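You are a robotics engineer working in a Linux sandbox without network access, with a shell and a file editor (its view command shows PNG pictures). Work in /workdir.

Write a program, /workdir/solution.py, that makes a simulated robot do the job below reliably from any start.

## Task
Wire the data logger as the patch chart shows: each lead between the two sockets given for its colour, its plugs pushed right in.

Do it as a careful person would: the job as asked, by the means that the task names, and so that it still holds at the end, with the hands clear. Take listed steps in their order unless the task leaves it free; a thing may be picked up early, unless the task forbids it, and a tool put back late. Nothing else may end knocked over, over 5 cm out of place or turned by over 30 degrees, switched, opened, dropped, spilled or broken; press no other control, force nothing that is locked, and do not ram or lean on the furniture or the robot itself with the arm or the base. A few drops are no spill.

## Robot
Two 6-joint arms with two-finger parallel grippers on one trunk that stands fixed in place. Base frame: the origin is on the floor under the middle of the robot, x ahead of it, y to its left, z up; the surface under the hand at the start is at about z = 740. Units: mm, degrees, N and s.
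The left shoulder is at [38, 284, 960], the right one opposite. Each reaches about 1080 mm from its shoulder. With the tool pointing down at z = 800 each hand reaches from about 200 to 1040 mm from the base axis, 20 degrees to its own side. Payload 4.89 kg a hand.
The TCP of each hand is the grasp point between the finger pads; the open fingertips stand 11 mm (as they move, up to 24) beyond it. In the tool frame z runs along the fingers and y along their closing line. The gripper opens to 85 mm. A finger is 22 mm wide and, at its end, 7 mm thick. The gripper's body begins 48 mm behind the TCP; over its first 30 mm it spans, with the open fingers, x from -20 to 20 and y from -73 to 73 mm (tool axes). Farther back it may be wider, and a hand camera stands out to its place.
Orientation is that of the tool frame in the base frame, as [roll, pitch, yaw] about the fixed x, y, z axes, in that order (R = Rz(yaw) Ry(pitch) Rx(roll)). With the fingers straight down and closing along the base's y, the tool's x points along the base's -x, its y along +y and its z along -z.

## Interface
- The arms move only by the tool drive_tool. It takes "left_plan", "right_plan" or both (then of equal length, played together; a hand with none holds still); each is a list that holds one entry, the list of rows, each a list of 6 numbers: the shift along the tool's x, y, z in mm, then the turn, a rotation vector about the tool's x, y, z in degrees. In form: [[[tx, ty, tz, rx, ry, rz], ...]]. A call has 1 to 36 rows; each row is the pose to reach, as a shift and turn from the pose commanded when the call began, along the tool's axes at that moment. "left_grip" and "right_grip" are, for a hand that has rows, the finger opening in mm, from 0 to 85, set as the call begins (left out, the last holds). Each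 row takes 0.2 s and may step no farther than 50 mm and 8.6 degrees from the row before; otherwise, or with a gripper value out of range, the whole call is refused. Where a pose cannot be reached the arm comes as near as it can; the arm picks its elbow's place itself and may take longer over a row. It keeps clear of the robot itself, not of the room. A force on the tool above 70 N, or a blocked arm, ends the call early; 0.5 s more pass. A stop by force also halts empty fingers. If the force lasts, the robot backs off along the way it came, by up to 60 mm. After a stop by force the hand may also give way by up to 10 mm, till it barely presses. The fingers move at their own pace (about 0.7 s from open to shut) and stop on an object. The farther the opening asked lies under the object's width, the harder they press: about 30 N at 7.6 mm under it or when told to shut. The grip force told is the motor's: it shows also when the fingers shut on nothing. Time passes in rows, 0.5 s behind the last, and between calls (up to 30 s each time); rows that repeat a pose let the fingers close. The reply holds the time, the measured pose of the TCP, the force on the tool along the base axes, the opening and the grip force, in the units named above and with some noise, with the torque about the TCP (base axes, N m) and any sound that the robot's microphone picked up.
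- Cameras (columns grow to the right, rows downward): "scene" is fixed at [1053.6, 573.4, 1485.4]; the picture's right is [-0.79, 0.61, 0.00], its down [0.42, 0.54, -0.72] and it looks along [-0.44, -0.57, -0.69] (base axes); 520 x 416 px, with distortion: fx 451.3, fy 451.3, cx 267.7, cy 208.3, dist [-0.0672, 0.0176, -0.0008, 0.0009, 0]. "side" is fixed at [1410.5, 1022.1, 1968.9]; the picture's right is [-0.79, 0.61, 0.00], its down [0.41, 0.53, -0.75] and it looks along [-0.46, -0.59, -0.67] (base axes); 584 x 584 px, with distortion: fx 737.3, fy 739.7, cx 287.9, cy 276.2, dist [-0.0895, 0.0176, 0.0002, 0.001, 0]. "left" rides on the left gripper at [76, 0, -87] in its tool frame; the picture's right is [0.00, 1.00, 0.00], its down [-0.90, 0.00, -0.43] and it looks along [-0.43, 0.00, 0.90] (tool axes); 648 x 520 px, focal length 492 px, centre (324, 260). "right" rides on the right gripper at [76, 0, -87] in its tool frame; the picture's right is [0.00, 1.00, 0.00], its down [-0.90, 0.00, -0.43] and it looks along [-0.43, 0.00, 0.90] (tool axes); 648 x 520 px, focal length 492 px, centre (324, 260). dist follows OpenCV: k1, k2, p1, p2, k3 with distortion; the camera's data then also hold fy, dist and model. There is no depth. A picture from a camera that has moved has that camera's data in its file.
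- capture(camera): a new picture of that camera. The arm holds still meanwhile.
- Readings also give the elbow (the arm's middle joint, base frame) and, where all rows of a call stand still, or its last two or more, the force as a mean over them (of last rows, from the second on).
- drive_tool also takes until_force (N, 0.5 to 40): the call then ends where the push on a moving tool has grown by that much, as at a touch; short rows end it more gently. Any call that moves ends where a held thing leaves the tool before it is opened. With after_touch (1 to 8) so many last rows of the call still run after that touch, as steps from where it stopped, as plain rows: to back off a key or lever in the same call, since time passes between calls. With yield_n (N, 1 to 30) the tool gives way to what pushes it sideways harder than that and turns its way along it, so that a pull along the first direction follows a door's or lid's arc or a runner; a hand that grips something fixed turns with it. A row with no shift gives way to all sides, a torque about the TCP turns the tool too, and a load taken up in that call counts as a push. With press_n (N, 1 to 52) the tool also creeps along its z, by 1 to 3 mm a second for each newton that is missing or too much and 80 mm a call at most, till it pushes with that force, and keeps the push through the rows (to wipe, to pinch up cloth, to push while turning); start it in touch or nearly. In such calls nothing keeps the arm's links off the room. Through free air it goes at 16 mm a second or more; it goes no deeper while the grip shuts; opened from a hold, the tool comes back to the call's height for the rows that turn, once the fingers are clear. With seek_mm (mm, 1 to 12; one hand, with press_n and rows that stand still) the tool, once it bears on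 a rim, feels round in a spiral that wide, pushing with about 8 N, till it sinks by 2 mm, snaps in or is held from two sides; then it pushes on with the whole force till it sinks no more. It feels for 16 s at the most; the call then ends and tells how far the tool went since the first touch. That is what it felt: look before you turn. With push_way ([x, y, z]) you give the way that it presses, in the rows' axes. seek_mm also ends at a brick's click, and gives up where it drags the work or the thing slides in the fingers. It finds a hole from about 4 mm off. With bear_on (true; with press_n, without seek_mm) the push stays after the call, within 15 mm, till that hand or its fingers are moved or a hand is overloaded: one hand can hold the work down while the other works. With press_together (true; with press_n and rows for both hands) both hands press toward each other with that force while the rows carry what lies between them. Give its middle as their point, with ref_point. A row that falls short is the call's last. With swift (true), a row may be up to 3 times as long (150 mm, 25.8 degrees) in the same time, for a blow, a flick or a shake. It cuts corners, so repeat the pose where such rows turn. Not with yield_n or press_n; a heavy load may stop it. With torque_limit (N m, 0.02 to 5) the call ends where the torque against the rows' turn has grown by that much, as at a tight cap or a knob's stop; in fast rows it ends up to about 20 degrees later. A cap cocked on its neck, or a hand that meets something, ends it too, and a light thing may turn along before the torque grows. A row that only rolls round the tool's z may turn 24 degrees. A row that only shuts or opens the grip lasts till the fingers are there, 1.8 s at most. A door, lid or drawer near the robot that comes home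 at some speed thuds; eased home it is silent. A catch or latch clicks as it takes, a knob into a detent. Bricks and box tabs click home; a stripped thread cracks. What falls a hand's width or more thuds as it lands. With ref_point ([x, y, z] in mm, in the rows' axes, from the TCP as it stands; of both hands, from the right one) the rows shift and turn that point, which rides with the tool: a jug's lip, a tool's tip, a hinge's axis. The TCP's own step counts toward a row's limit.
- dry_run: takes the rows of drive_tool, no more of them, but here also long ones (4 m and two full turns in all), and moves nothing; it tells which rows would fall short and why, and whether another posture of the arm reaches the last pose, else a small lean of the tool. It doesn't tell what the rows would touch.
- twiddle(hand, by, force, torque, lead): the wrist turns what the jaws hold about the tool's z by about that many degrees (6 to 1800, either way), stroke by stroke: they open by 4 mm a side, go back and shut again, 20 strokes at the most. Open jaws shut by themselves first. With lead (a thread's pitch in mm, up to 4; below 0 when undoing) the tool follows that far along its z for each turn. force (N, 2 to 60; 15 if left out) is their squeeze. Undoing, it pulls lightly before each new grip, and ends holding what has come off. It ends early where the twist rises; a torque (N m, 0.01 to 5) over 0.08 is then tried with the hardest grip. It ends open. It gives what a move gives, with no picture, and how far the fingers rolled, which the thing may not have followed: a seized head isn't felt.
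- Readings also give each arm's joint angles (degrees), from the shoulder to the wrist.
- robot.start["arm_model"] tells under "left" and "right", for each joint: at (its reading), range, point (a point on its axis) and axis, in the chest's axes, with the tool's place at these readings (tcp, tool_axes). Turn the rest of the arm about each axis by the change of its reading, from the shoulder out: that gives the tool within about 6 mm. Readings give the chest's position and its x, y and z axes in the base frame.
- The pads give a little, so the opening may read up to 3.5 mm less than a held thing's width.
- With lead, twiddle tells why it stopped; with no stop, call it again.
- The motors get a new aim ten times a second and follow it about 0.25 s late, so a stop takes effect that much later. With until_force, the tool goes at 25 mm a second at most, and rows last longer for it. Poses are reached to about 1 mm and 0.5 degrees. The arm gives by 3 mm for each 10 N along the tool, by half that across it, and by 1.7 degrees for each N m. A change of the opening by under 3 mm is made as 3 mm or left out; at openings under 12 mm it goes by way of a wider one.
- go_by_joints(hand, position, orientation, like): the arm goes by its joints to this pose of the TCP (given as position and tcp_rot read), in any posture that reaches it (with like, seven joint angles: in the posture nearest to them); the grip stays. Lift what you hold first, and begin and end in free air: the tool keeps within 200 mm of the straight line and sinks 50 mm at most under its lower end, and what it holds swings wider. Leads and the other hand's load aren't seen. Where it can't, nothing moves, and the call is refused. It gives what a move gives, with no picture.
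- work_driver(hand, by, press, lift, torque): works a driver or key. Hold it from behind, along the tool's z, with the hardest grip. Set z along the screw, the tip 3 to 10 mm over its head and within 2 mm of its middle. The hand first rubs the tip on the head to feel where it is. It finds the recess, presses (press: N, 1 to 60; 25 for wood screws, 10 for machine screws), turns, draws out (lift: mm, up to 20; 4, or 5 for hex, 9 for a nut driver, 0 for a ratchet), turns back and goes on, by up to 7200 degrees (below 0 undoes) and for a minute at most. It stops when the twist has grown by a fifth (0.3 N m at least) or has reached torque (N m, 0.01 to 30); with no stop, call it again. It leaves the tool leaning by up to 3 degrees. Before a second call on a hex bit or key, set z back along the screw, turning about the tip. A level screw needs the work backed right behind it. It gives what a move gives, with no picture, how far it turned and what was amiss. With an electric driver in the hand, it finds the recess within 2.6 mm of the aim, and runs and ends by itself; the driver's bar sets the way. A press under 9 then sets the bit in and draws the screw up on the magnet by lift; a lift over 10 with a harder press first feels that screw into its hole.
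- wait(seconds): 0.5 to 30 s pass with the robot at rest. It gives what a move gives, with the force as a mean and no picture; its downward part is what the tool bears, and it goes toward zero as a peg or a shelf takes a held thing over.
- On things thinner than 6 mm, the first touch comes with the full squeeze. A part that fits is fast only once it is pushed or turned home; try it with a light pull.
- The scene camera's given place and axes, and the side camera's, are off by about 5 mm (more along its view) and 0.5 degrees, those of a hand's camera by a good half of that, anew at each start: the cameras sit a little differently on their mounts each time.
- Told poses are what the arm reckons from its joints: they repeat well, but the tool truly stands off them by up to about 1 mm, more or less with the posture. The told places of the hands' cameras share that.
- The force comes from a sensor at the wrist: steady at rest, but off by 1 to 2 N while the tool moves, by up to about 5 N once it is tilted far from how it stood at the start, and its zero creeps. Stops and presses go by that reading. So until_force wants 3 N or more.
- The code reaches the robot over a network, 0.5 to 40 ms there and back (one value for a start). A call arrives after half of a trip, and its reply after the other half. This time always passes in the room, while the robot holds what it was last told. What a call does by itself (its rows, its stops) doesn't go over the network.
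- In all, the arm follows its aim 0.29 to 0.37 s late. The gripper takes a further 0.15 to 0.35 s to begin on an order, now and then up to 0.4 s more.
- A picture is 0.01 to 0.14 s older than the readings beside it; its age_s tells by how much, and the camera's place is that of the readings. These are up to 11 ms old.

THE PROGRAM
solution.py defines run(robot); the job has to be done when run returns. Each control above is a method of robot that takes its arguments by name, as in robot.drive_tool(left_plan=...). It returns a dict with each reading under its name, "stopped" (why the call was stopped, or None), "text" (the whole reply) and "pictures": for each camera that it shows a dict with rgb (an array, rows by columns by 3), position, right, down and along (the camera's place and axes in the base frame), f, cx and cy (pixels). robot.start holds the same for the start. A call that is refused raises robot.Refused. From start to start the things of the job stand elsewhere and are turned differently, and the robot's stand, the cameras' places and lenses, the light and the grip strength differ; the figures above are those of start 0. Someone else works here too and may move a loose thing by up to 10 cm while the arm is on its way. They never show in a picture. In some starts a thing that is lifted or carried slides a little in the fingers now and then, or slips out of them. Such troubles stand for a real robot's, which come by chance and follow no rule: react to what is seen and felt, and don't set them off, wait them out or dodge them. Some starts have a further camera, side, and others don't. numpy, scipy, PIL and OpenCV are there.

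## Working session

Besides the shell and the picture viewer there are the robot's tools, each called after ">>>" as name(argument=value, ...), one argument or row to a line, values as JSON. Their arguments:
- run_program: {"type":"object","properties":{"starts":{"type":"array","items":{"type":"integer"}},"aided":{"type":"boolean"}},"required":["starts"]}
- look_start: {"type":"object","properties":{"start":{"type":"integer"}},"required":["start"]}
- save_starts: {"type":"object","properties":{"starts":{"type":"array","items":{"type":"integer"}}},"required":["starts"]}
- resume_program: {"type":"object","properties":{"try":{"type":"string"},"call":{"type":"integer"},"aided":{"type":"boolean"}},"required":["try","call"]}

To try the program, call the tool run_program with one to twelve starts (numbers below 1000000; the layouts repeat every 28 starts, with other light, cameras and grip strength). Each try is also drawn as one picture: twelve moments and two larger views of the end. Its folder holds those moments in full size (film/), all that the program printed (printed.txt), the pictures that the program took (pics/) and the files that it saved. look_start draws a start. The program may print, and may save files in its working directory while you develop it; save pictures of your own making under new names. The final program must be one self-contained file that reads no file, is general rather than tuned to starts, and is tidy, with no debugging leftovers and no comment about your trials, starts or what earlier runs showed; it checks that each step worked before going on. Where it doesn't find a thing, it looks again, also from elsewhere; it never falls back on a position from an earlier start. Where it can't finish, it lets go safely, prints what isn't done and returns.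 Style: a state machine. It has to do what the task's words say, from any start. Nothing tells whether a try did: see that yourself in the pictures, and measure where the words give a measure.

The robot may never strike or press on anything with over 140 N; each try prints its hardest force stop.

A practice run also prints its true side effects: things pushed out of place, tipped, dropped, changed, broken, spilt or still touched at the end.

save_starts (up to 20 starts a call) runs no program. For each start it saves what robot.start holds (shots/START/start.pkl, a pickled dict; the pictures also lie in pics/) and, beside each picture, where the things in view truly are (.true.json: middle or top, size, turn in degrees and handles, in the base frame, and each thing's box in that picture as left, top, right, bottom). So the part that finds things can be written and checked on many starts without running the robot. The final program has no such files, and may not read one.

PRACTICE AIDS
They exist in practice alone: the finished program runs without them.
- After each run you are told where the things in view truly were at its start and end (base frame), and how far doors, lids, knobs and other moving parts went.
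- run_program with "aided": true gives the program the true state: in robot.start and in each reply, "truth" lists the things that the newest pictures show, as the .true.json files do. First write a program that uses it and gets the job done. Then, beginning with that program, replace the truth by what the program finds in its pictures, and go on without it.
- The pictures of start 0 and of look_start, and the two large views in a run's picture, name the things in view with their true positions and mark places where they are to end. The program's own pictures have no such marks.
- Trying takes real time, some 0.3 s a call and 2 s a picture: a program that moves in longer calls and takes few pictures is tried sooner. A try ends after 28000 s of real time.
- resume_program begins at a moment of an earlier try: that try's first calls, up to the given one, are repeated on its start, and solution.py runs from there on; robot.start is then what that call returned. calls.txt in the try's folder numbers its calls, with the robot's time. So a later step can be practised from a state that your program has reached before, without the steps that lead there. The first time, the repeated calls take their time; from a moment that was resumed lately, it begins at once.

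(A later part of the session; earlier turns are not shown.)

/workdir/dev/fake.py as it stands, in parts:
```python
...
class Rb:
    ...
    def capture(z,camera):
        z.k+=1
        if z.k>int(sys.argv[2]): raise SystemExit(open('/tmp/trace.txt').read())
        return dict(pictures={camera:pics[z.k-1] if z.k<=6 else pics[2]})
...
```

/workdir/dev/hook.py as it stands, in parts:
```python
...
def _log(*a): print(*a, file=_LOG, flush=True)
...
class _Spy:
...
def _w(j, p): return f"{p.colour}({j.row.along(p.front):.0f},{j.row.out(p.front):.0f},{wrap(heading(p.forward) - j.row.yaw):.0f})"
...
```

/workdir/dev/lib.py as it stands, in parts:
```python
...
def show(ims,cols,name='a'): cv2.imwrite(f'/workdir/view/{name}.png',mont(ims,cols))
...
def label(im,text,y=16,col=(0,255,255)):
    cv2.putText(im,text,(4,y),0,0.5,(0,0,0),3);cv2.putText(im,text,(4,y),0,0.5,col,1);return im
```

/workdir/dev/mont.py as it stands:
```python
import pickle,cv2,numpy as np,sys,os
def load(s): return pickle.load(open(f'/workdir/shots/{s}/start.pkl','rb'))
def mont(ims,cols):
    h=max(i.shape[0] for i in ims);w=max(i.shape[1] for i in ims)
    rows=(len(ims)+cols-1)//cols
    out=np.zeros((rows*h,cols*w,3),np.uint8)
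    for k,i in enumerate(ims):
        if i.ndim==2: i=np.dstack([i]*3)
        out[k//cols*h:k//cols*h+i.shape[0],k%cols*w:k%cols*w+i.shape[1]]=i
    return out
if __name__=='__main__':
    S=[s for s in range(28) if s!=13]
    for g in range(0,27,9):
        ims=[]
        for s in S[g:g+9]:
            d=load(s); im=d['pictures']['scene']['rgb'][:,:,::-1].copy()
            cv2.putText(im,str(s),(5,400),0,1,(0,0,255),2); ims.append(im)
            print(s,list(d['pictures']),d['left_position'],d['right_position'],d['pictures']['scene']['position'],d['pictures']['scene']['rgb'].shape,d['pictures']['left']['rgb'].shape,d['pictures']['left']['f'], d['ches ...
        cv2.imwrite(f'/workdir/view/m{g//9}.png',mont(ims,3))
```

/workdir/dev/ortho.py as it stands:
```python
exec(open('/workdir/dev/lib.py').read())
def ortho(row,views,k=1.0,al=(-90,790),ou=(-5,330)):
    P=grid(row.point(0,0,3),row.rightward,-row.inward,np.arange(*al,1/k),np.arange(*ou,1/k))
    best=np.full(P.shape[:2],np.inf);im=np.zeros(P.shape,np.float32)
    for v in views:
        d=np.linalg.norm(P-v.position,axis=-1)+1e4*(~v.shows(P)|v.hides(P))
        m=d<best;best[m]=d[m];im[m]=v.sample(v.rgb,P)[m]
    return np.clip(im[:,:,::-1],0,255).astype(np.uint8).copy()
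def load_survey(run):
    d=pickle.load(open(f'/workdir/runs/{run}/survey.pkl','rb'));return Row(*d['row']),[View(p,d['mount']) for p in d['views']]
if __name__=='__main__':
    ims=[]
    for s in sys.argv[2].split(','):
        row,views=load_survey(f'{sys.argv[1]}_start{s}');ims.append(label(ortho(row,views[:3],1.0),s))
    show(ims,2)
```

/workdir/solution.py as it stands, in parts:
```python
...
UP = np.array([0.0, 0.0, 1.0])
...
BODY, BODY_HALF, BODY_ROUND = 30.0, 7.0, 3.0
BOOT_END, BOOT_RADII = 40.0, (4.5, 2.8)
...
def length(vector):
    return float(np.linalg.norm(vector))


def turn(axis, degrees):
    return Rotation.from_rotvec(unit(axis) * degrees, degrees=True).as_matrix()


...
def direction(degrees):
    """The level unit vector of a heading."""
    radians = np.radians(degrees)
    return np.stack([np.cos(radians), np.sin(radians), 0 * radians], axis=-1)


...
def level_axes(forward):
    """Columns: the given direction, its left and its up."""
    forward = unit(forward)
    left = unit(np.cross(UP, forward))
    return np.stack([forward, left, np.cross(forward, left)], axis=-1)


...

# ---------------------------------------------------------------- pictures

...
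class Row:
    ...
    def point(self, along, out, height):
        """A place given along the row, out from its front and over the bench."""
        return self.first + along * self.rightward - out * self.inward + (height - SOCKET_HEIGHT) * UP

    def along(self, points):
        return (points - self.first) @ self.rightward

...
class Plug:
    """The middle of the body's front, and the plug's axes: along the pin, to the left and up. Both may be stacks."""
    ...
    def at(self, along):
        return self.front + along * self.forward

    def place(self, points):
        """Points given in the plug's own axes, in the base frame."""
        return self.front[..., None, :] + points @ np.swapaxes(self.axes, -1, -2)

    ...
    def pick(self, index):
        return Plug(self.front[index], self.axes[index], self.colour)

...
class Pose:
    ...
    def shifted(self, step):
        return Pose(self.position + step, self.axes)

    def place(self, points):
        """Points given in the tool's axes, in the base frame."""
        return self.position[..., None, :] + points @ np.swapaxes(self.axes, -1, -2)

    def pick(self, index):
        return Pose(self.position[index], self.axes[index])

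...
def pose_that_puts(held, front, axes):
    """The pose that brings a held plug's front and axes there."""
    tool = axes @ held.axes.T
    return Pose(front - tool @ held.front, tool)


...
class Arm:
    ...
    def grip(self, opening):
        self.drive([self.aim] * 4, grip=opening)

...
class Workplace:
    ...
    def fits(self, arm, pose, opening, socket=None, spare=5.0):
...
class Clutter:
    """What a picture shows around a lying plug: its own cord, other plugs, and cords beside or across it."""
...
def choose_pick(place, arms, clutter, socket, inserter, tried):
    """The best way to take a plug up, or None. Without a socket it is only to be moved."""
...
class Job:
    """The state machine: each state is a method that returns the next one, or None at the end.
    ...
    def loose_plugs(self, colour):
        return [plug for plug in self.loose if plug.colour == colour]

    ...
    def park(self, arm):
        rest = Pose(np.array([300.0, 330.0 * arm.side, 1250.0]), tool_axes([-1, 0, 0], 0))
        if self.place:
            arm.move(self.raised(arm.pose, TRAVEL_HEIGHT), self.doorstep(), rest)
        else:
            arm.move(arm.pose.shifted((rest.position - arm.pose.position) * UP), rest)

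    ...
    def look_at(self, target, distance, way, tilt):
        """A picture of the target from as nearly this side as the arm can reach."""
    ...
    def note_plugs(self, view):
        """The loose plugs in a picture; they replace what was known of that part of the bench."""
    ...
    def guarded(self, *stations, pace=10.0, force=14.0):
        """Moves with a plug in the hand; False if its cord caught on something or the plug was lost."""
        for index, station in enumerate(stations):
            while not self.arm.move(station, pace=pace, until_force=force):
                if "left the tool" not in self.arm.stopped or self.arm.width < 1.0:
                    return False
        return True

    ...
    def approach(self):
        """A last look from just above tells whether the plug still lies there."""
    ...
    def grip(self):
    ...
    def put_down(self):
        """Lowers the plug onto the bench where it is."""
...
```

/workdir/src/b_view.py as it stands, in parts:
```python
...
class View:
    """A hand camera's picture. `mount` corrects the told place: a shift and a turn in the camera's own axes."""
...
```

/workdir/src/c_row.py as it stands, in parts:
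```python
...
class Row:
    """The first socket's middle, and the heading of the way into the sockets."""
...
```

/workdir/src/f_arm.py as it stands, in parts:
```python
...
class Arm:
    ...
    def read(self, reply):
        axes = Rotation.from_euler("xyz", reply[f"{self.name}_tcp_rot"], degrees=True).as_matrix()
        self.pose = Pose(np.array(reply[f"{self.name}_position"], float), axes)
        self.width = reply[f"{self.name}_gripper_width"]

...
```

```bash
cd /workdir && cat > dev/ex6.py <<'E'

def hang(job, point, carry_axes=None):
    arm, row = job.arm, job.row
    for up, yaw in sorted(itertools.product((0, 25, 40), (0, 20, 35, 50)), key=lambda t: abs(t[0] - 25) + t[1]):
        ax = level_axes(direction(row.yaw + yaw)) @ turn([0, 1, 0], -up)
        pose = pose_that_puts(job.held, point + (BOOT_END + 25) * ax[:, 0], ax)
        if job.place.fits(arm, pose, 14, spare=10): return pose
    _log("no hang pose", point)
    return hang(job, point + 20 * row.rightward)

def run(robot):
    job = Job(_Spy(robot)); state = job.find_boxes
    while state and state != job.choose: state = state()
    row, arm = job.row, job.arm; shots = []
    def shot(name):
        shots.append((name, robot.capture(camera="scene")["pictures"]["scene"]["rgb"])); pickle.dump(shots, open("shots.pkl", "wb"))
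    def survey(name):
        views = [job.look_at(job.row.point(a, 170, 0), 400, 0, t) for a, t in ((110, 8), (330, 8))]
        for v in views: job.note_plugs(v)
        _log("   loose", *[_w(job, p) for p in job.loose])
        pickle.dump(dict(row=(job.row.first, job.row.yaw), mount=job.arm.mount, views=[dict(rgb=v.rgb.astype(np.uint8), f=v.focus, cx=v.centre[0] + .5, cy=v.centre[1] + .5, position=v.told_position, right=v.told_axes[:, 0], down=v.told_axes[:, 1], along=v.told_axes[:, 2]) for v in views]), open(f"survey_{name}.pkl", "wb"))
    survey("0")
    shift = 40 if row.first[0] > 1000 else 0
    for k, (lead, lane) in enumerate((("blue", 215 + shift * .5), ("yellow", 115 + shift), ("green", 15 + shift))):
        plugs = sorted(job.loose_plugs(lead), key=lambda p: -row.along(p.front))
        if not plugs: continue
        view = job.look_at(plugs[0].at(-BOOT_END), 230, 0, 5); seen = job.note_plugs(view)
        job.plug = min(job.loose_plugs(lead), key=lambda p: length(p.front - plugs[0].front))
        job.clutter = Clutter(view, job.plug, [p for p in job.loose if p is not job.plug])
        job.pick = choose_pick(job.place, job.arms[:1], job.clutter, None, arm, [])
        _log("=====", lead, job.pick.grasp)
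        if job.approach() != job.grip or job.grip() != job.lift: _log("no grip"); continue
        job.guarded(arm.pose.shifted(30 * UP))
        middle = np.mean([p.at(-BOOT_END) for p in plugs], axis=0)
        a0 = row.along(middle)
        job.guarded(hang(job, row.point(a0, 170, 200))); shot(lead + " 200")
        job.guarded(hang(job, row.point(a0, 170, 350))); shot(lead + " 350")
        job.guarded(hang(job, row.point(a0, 170, 480))); shot(lead + " top")
        job.guarded(hang(job, row.point(lane + 48, 182, 480))); shot(lead + " over")
        for d, h in ((0, 420), (30, 370), (90, 300), (120, 200)):
            job.guarded(hang(job, row.point(lane + 48, 182 + d, h))); shot(f"{lead} {d} {h}")
        ax = level_axes(direction(row.yaw + (35 if lane < 100 + shift else 0)))
        job.rest = Plug(row.point(lane, 242, BODY_HALF) + BODY * ax[:, 0], ax, lead)
        job.guarded(pose_that_puts(job.held, job.rest.front + 80 * UP, job.rest.axes))
        job.shift(); job.put_down()
        _log("   planned", lane, lane + 48); survey(str(k + 1))
    job.park(arm)
E
cat src/*.py dev/hook.py dev/ex6.py > solution.py
```

```text
(no output)
```

>>> run_program(
  starts=[4,7,11,15],
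  aided=true,
)

```text
start 4: the program ran to its end; ended at 285 s after 129 calls; force stops 0; side effects: none; picture: runs/015_start4/film.png
truly, at the start (base frame, mm): green lead middle [1011.0, 26.0, 743.0]; green plug middle [1023.0, -94.0, 747.0], turned 173.0 degrees; green plug middle [971.0, -88.0, 747.0], turned 173.0 degrees; yellow lead middle [906.0, -2.0, 743.0]; yellow plug middle [926.0, -121.0, 747.0], turned 177.0 degrees; yellow plug middle [874.0, -119.0, 747.0], turned 177.0 degrees; blue lead middle [720.0, -3.0, 746.0]; blue plug middle [813.0, -55.0, 747.0], turned -145.0 degrees; blue plug middle [773.0, -130.0, 747.0], turned -155.0 degrees; red lead middle [711.0, -16.0, 744.0]; red plug middle [717.0, -144.0, 747.0], turned 178.0 degrees; red plug middle [671.0, -122.0, 747.0], turned 175.0 degrees; purple lead middle [592.0, 46.0, 743.0]; purple plug middle [630.0, -69.0, 747.0], turned -174.0 degrees; purple plug middle [578.0, -74.0, 747.0], turned -174.0 degrees; orange lead middle [518.0, 1.0, 743.0]
truly, at the end (base frame, mm): green lead middle [954.0, 136.0, 735.0]; green plug middle [918.0, 31.0, 747.0], turned 147.0 degrees; green plug middle [986.0, 33.0, 747.0], turned -148.0 degrees; yellow lead middle [869.0, 151.0, 725.0]; yellow plug middle [807.0, 54.0, 747.0], turned 72.0 degrees; yellow plug middle [877.0, 32.0, 747.0], turned 15.0 degrees; blue lead middle [806.0, 136.0, 735.0]; blue plug middle [737.0, 46.0, 747.0], turned 126.0 degrees; blue plug middle [787.0, 30.0, 748.0], turned 180.0 degrees; red lead middle [764.0, -29.0, 744.0]; red plug middle [684.0, -108.0, 747.0], turned -37.0 degrees; red plug middle [663.0, -93.0, 750.0], turned -64.0 degrees; purple lead middle [592.0, 46.0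, 743.0]; purple plug middle [630.0, -69.0, 747.0], turned -174.0 degrees; purple plug middle [578.0, -74.0, 747.0], turned -174.0 degrees; orange lead middle [518.0, 1.0, 743.0]

start 7: the program ran to its end; ended at 287 s after 129 calls; force stops 0; side effects: none; picture: runs/015_start7/film.png
truly, at the start (base frame, mm): green lead middle [976.0, 18.0, 743.0]; green plug middle [1025.0, -92.0, 747.0], turned -166.0 degrees; green plug middle [974.0, -104.0, 747.0], turned -167.0 degrees; yellow lead middle [921.0, 18.0, 745.0]; yellow plug middle [924.0, -105.0, 747.0], turned 171.0 degrees; yellow plug middle [876.0, -92.0, 747.0], turned 171.0 degrees; blue lead middle [862.0, 44.0, 744.0]; blue plug middle [810.0, -65.0, 747.0], turned 141.0 degrees; blue plug middle [768.0, -33.0, 747.0], turned 141.0 degrees; red lead middle [701.0, -15.0, 743.0]; red plug middle [739.0, -130.0, 747.0], turned -174.0 degrees; red plug middle [687.0, -135.0, 747.0], turned -174.0 degrees; purple lead middle [565.0, -3.0, 743.0]; purple plug middle [607.0, -116.0, 747.0], turned -172.0 degrees; purple plug middle [556.0, -123.0, 747.0], turned -172.0 degrees; orange lead middle [482.0, -9.0, 743.0]
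truly, at the end (base frame, mm): green lead middle [954.0, 137.0, 735.0]; green plug middle [918.0, 34.0, 747.0], turned 146.0 degrees; green plug middle [987.0, 34.0, 747.0], turned -146.0 degrees; yellow lead middle [873.0, 140.0, 737.0]; yellow plug middle [815.0, 38.0, 747.0], turned 147.0 degrees; yellow plug middle [873.0, 30.0, 748.0], turned -178.0 degrees; blue lead middle [862.0, 92.0, 754.0]; blue plug middle [747.0, 38.0, 747.0], turned 135.0 degrees; blue plug middle [883.0, -32.0, 747.0], turned -96.0 degrees; red lead middle [701.0, -15.0, 743.0]; red plug middle [739.0, -130.0, 747.0], turned -174.0 degrees; red plug middle [687.0, -135.0, 747.0], turned -174.0 degrees; purple lead middle [565.0, -3.0, 743.0]; purple plug middle [607.0, -116.0, 747.0], turned -172.0 degrees; purple plug middle [556.0, -123.0, 747.0], turned -172.0 degrees; orange lead middle [482.0, -9.0, 743.0]

start 11: the program ran to its end; ended at 291 s after 129 calls; force stops 0; side effects: none; picture: runs/015_start11/film.png
truly, at the start (base frame, mm): green lead middle [909.0, 118.0, 743.0]; green plug middle [991.0, 29.0, 747.0], turned -150.0 degrees; green plug middle [946.0, 2.0, 747.0], turned -150.0 degrees; yellow lead middle [824.0, 152.0, 744.0]; yellow plug middle [883.0, 33.0, 747.0], turned -163.0 degrees; yellow plug middle [830.0, 46.0, 747.0], turned -156.0 degrees; blue lead middle [761.0, 141.0, 744.0]; blue plug middle [790.0, 25.0, 747.0], turned -176.0 degrees; blue plug middle [739.0, 22.0, 747.0], turned -178.0 degrees; red lead middle [617.0, 113.0, 744.0]; red plug middle [684.0, 11.0, 747.0], turned -158.0 degrees; red plug middle [634.0, -7.0, 747.0], turned -161.0 degrees; purple lead middle [551.0, 99.0, 744.0]; purple plug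 middle [578.0, -14.0, 747.0], turned -177.0 degrees; purple plug middle [526.0, -24.0, 747.0], turned -180.0 degrees; orange lead middle [413.0, 110.0, 743.0]
truly, at the end (base frame, mm): green lead middle [942.0, 237.0, 735.0]; green plug middle [909.0, 133.0, 747.0], turned 147.0 degrees; green plug middle [977.0, 134.0, 747.0], turned -145.0 degrees; yellow lead middle [818.0, 243.0, 726.0]; yellow plug middle [810.0, 128.0, 752.0], turned 18.0 degrees; yellow plug middle [870.0, 139.0, 748.0], turned 9.0 degrees; blue lead middle [807.0, 202.0, 728.0]; blue plug middle [695.0, 163.0, 747.0], turned -53.0 degrees; blue plug middle [806.0, 68.0, 748.0], turned 74.0 degrees; red lead middle [617.0, 113.0, 744.0]; red plug middle [684.0, 11.0, 747.0], turned -158.0 degrees; red plug middle [634.0, -7.0, 747.0], turned -161.0 degrees; purple lead middle [551.0, 99.0, 744.0]; purple plug middle [578.0, -14.0, 747.0], turned -177.0 degrees; purple plug middle [526.0, -24.0, 747.0], turned -180.0 degrees; orange lead middle [413.0, 110.0, 743.0]

start 15: the program ran to its end; ended at 281 s after 129 calls; force stops 0; side effects: none; picture: runs/015_start15/film.png
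truly, at the start (base frame, mm): green lead middle [913.0, 145.0, 743.0]; green plug middle [998.0, 59.0, 747.0], turned -148.0 degrees; green plug middle [954.0, 31.0, 747.0], turned -147.0 degrees; yellow lead middle [908.0, 155.0, 746.0]; yellow plug middle [890.0, 39.0, 747.0], turned 157.0 degrees; yellow plug middle [839.0, 52.0, 747.0], turned 156.0 degrees; blue lead middle [747.0, 112.0, 743.0]; blue plug middle [776.0, -5.0, 747.0], turned -179.0 degrees; blue plug middle [724.0, -6.0, 747.0], turned -179.0 degrees; red lead middle [633.0, 139.0, 743.0]; red plug middle [666.0, 19.0, 747.0], turned -173.0 degrees; red plug middle [617.0, 22.0, 747.0], turned -178.0 degrees; purple lead middle [552.0, 129.0, 743.0]; purple plug middle [572.0, 7.0, 747.0], turned 179.0 degrees; purple plug middle [522.0, 16.0, 747.0], turned 177.0 degrees; orange lead middle [437.0, 161.0, 743.0]
truly, at the end (base frame, mm): green lead middle [941.0, 236.0, 736.0]; green plug middle [913.0, 130.0, 747.0], turned 150.0 degrees; green plug middle [977.0, 133.0, 747.0], turned -146.0 degrees; yellow lead middle [876.0, 239.0, 734.0]; yellow plug middle [805.0, 150.0, 747.0], turned 135.0 degrees; yellow plug middle [863.0, 129.0, 747.0], turned -179.0 degrees; blue lead middle [778.0, 237.0, 736.0]; blue plug middle [706.0, 146.0, 747.0], turned 132.0 degrees; blue plug middle [763.0, 129.0, 747.0], turned -179.0 degrees; red lead middle [633.0, 139.0, 743.0]; red plug middle [666.0, 19.0, 747.0], turned -173.0 degrees; red plug middle [617.0, 22.0, 747.0], turned -178.0 degrees; purple lead middle [552.0, 129.0, 743.0]; purple plug middle [572.0, 7.0, 747.0], turned 179.0 degrees; purple plug middle [522.0, 16.0, 747.0], turned 177.0 degrees; orange lead middle [437.0,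 161.0, 743.0]
```

```bash
cd /workdir && cat > dev/o2.py <<'E'
exec(open('/workdir/dev/ortho.py').read().split("if __name__")[0])
ims=[]
for s in (4,7,11,15):
    for k in range(4):
        d=pickle.load(open(f'/workdir/runs/{sys.argv[1]}_start{s}/survey_{k}.pkl','rb'))
        ims.append(label(ortho(Row(*d['row']),[View(p,d['mount']) for p in d['views']],0.85,al=(-50,470),ou=(0,350)),f'{s} after {k}'))
show(ims,4)
E
python dev/o2.py 015
```

```text
(no output)
```

View /workdir/view/a.png

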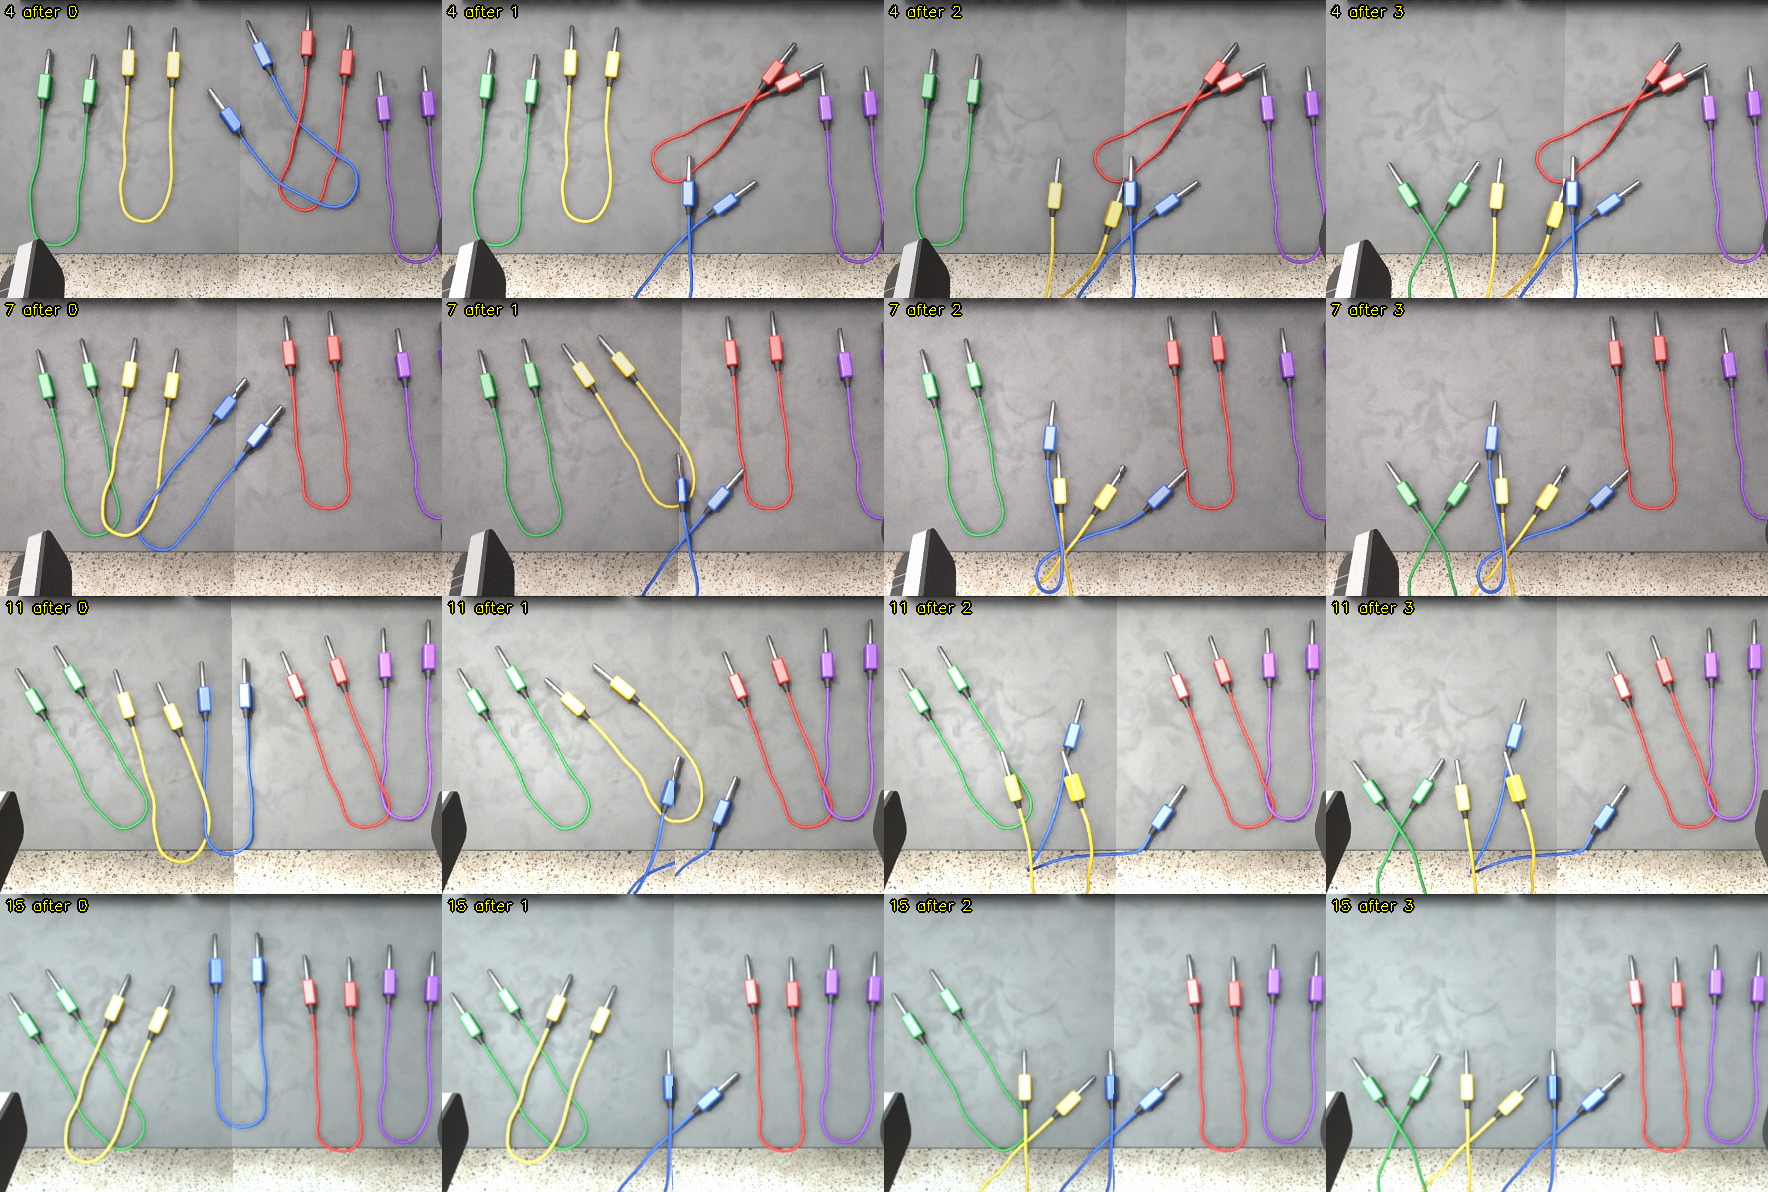

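```bash
cd /workdir && python - <<'E'
exec(open('/workdir/dev/lib.py').read())
S=pickle.load(open('runs/015_start7/shots.pkl','rb'))
ims=[label(cv2.resize(np.ascontiguousarray(im[:,:,::-1])[60:416,60:420],None,fx=1.15,fy=1.15,interpolation=cv2.INTER_CUBIC),n) for n,im in S[:8]]
show(ims,4)
st=pickle.load(open('shots/4/start.pkl','rb'));print([j['range'] for j in st['arm_model']['left']['joints']] if 'joints' in st['arm_model']['left'] else st['arm_model']['left'])
E
grep -E "no hang|SHORT|reach|stopped|heard" runs/015_*/log.txt | cut -c1-170 | head -20
```

```text
{'at': [15.49, 7.24, 0.0, 95.46, 102.73, 89.98, 15.46], 'range': [[-170.0, 170.0], [-95.0, 112.0], [0.0, 0.0], [2.0, 164.0], [-66.0, 273.0], [-170.0, 170.0], [-175.0, 175.0]], 'point': [[60.0, 420.0, 0.0], [23.1, 287.0, 0.0], [23.1, 287.0, 0.0], [109.7, 399.0, 421.6], [478.3, 296.8, 335.5], [444.3, 174.4, 335.5], [540.7, 147.7, 235.5]], 'axis': [[0.0, 0.0, -1.0], [0.2671, 0.9637, 0.0], [0.0, 0.0, 0.0], [0.2671, 0.9637, 0.0], [-0.2671, -0.9637, 0.0], [0.9637, -0.2671, 0.0005], [-0.0004, 0.0005, 1.0]], 'slides': [False, False, False, False, False, False, False], 'tcp': [540.8, 147.6, 93.5], 'tool_axes': [[-1.0, 0.0005, -0.0004], [0.0005, 1.0, -0.0005], [0.0004, -0.0005, -1.0]]}
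runs/015_start11/log.txt:   #67 t184.3 l rows3 {'until_force': 6} [862.3, 152.4, 771.8] f [0.2, -2.1, 3.7] w 14.1 31.6 stopped in row 3 (left hand): TOUCH
runs/015_start4/log.txt:no hang pose [1001.2  -18.3  940.6]
runs/015_start4/log.txt:no hang pose [1001.2  -18.3 1090.6]
runs/015_start4/log.txt:no hang pose [1001.2  -18.3 1220.6]
runs/015_start4/log.txt:no hang pose [ 981.2  -18.3 1220.6]
runs/015_start4/log.txt:no hang pose [ 961.2  -18.3 1220.6]
runs/015_start7/log.txt:no hang pose [ 991.5  -17.2 1090.4]
runs/015_start7/log.txt:no hang pose [ 991.5  -17.2 1220.4]
runs/015_start7/log.txt:no hang pose [ 971.5  -17.2 1220.4]
runs/015_start7/log.txt:no hang pose [ 951.5  -17.2 1220.4]
```

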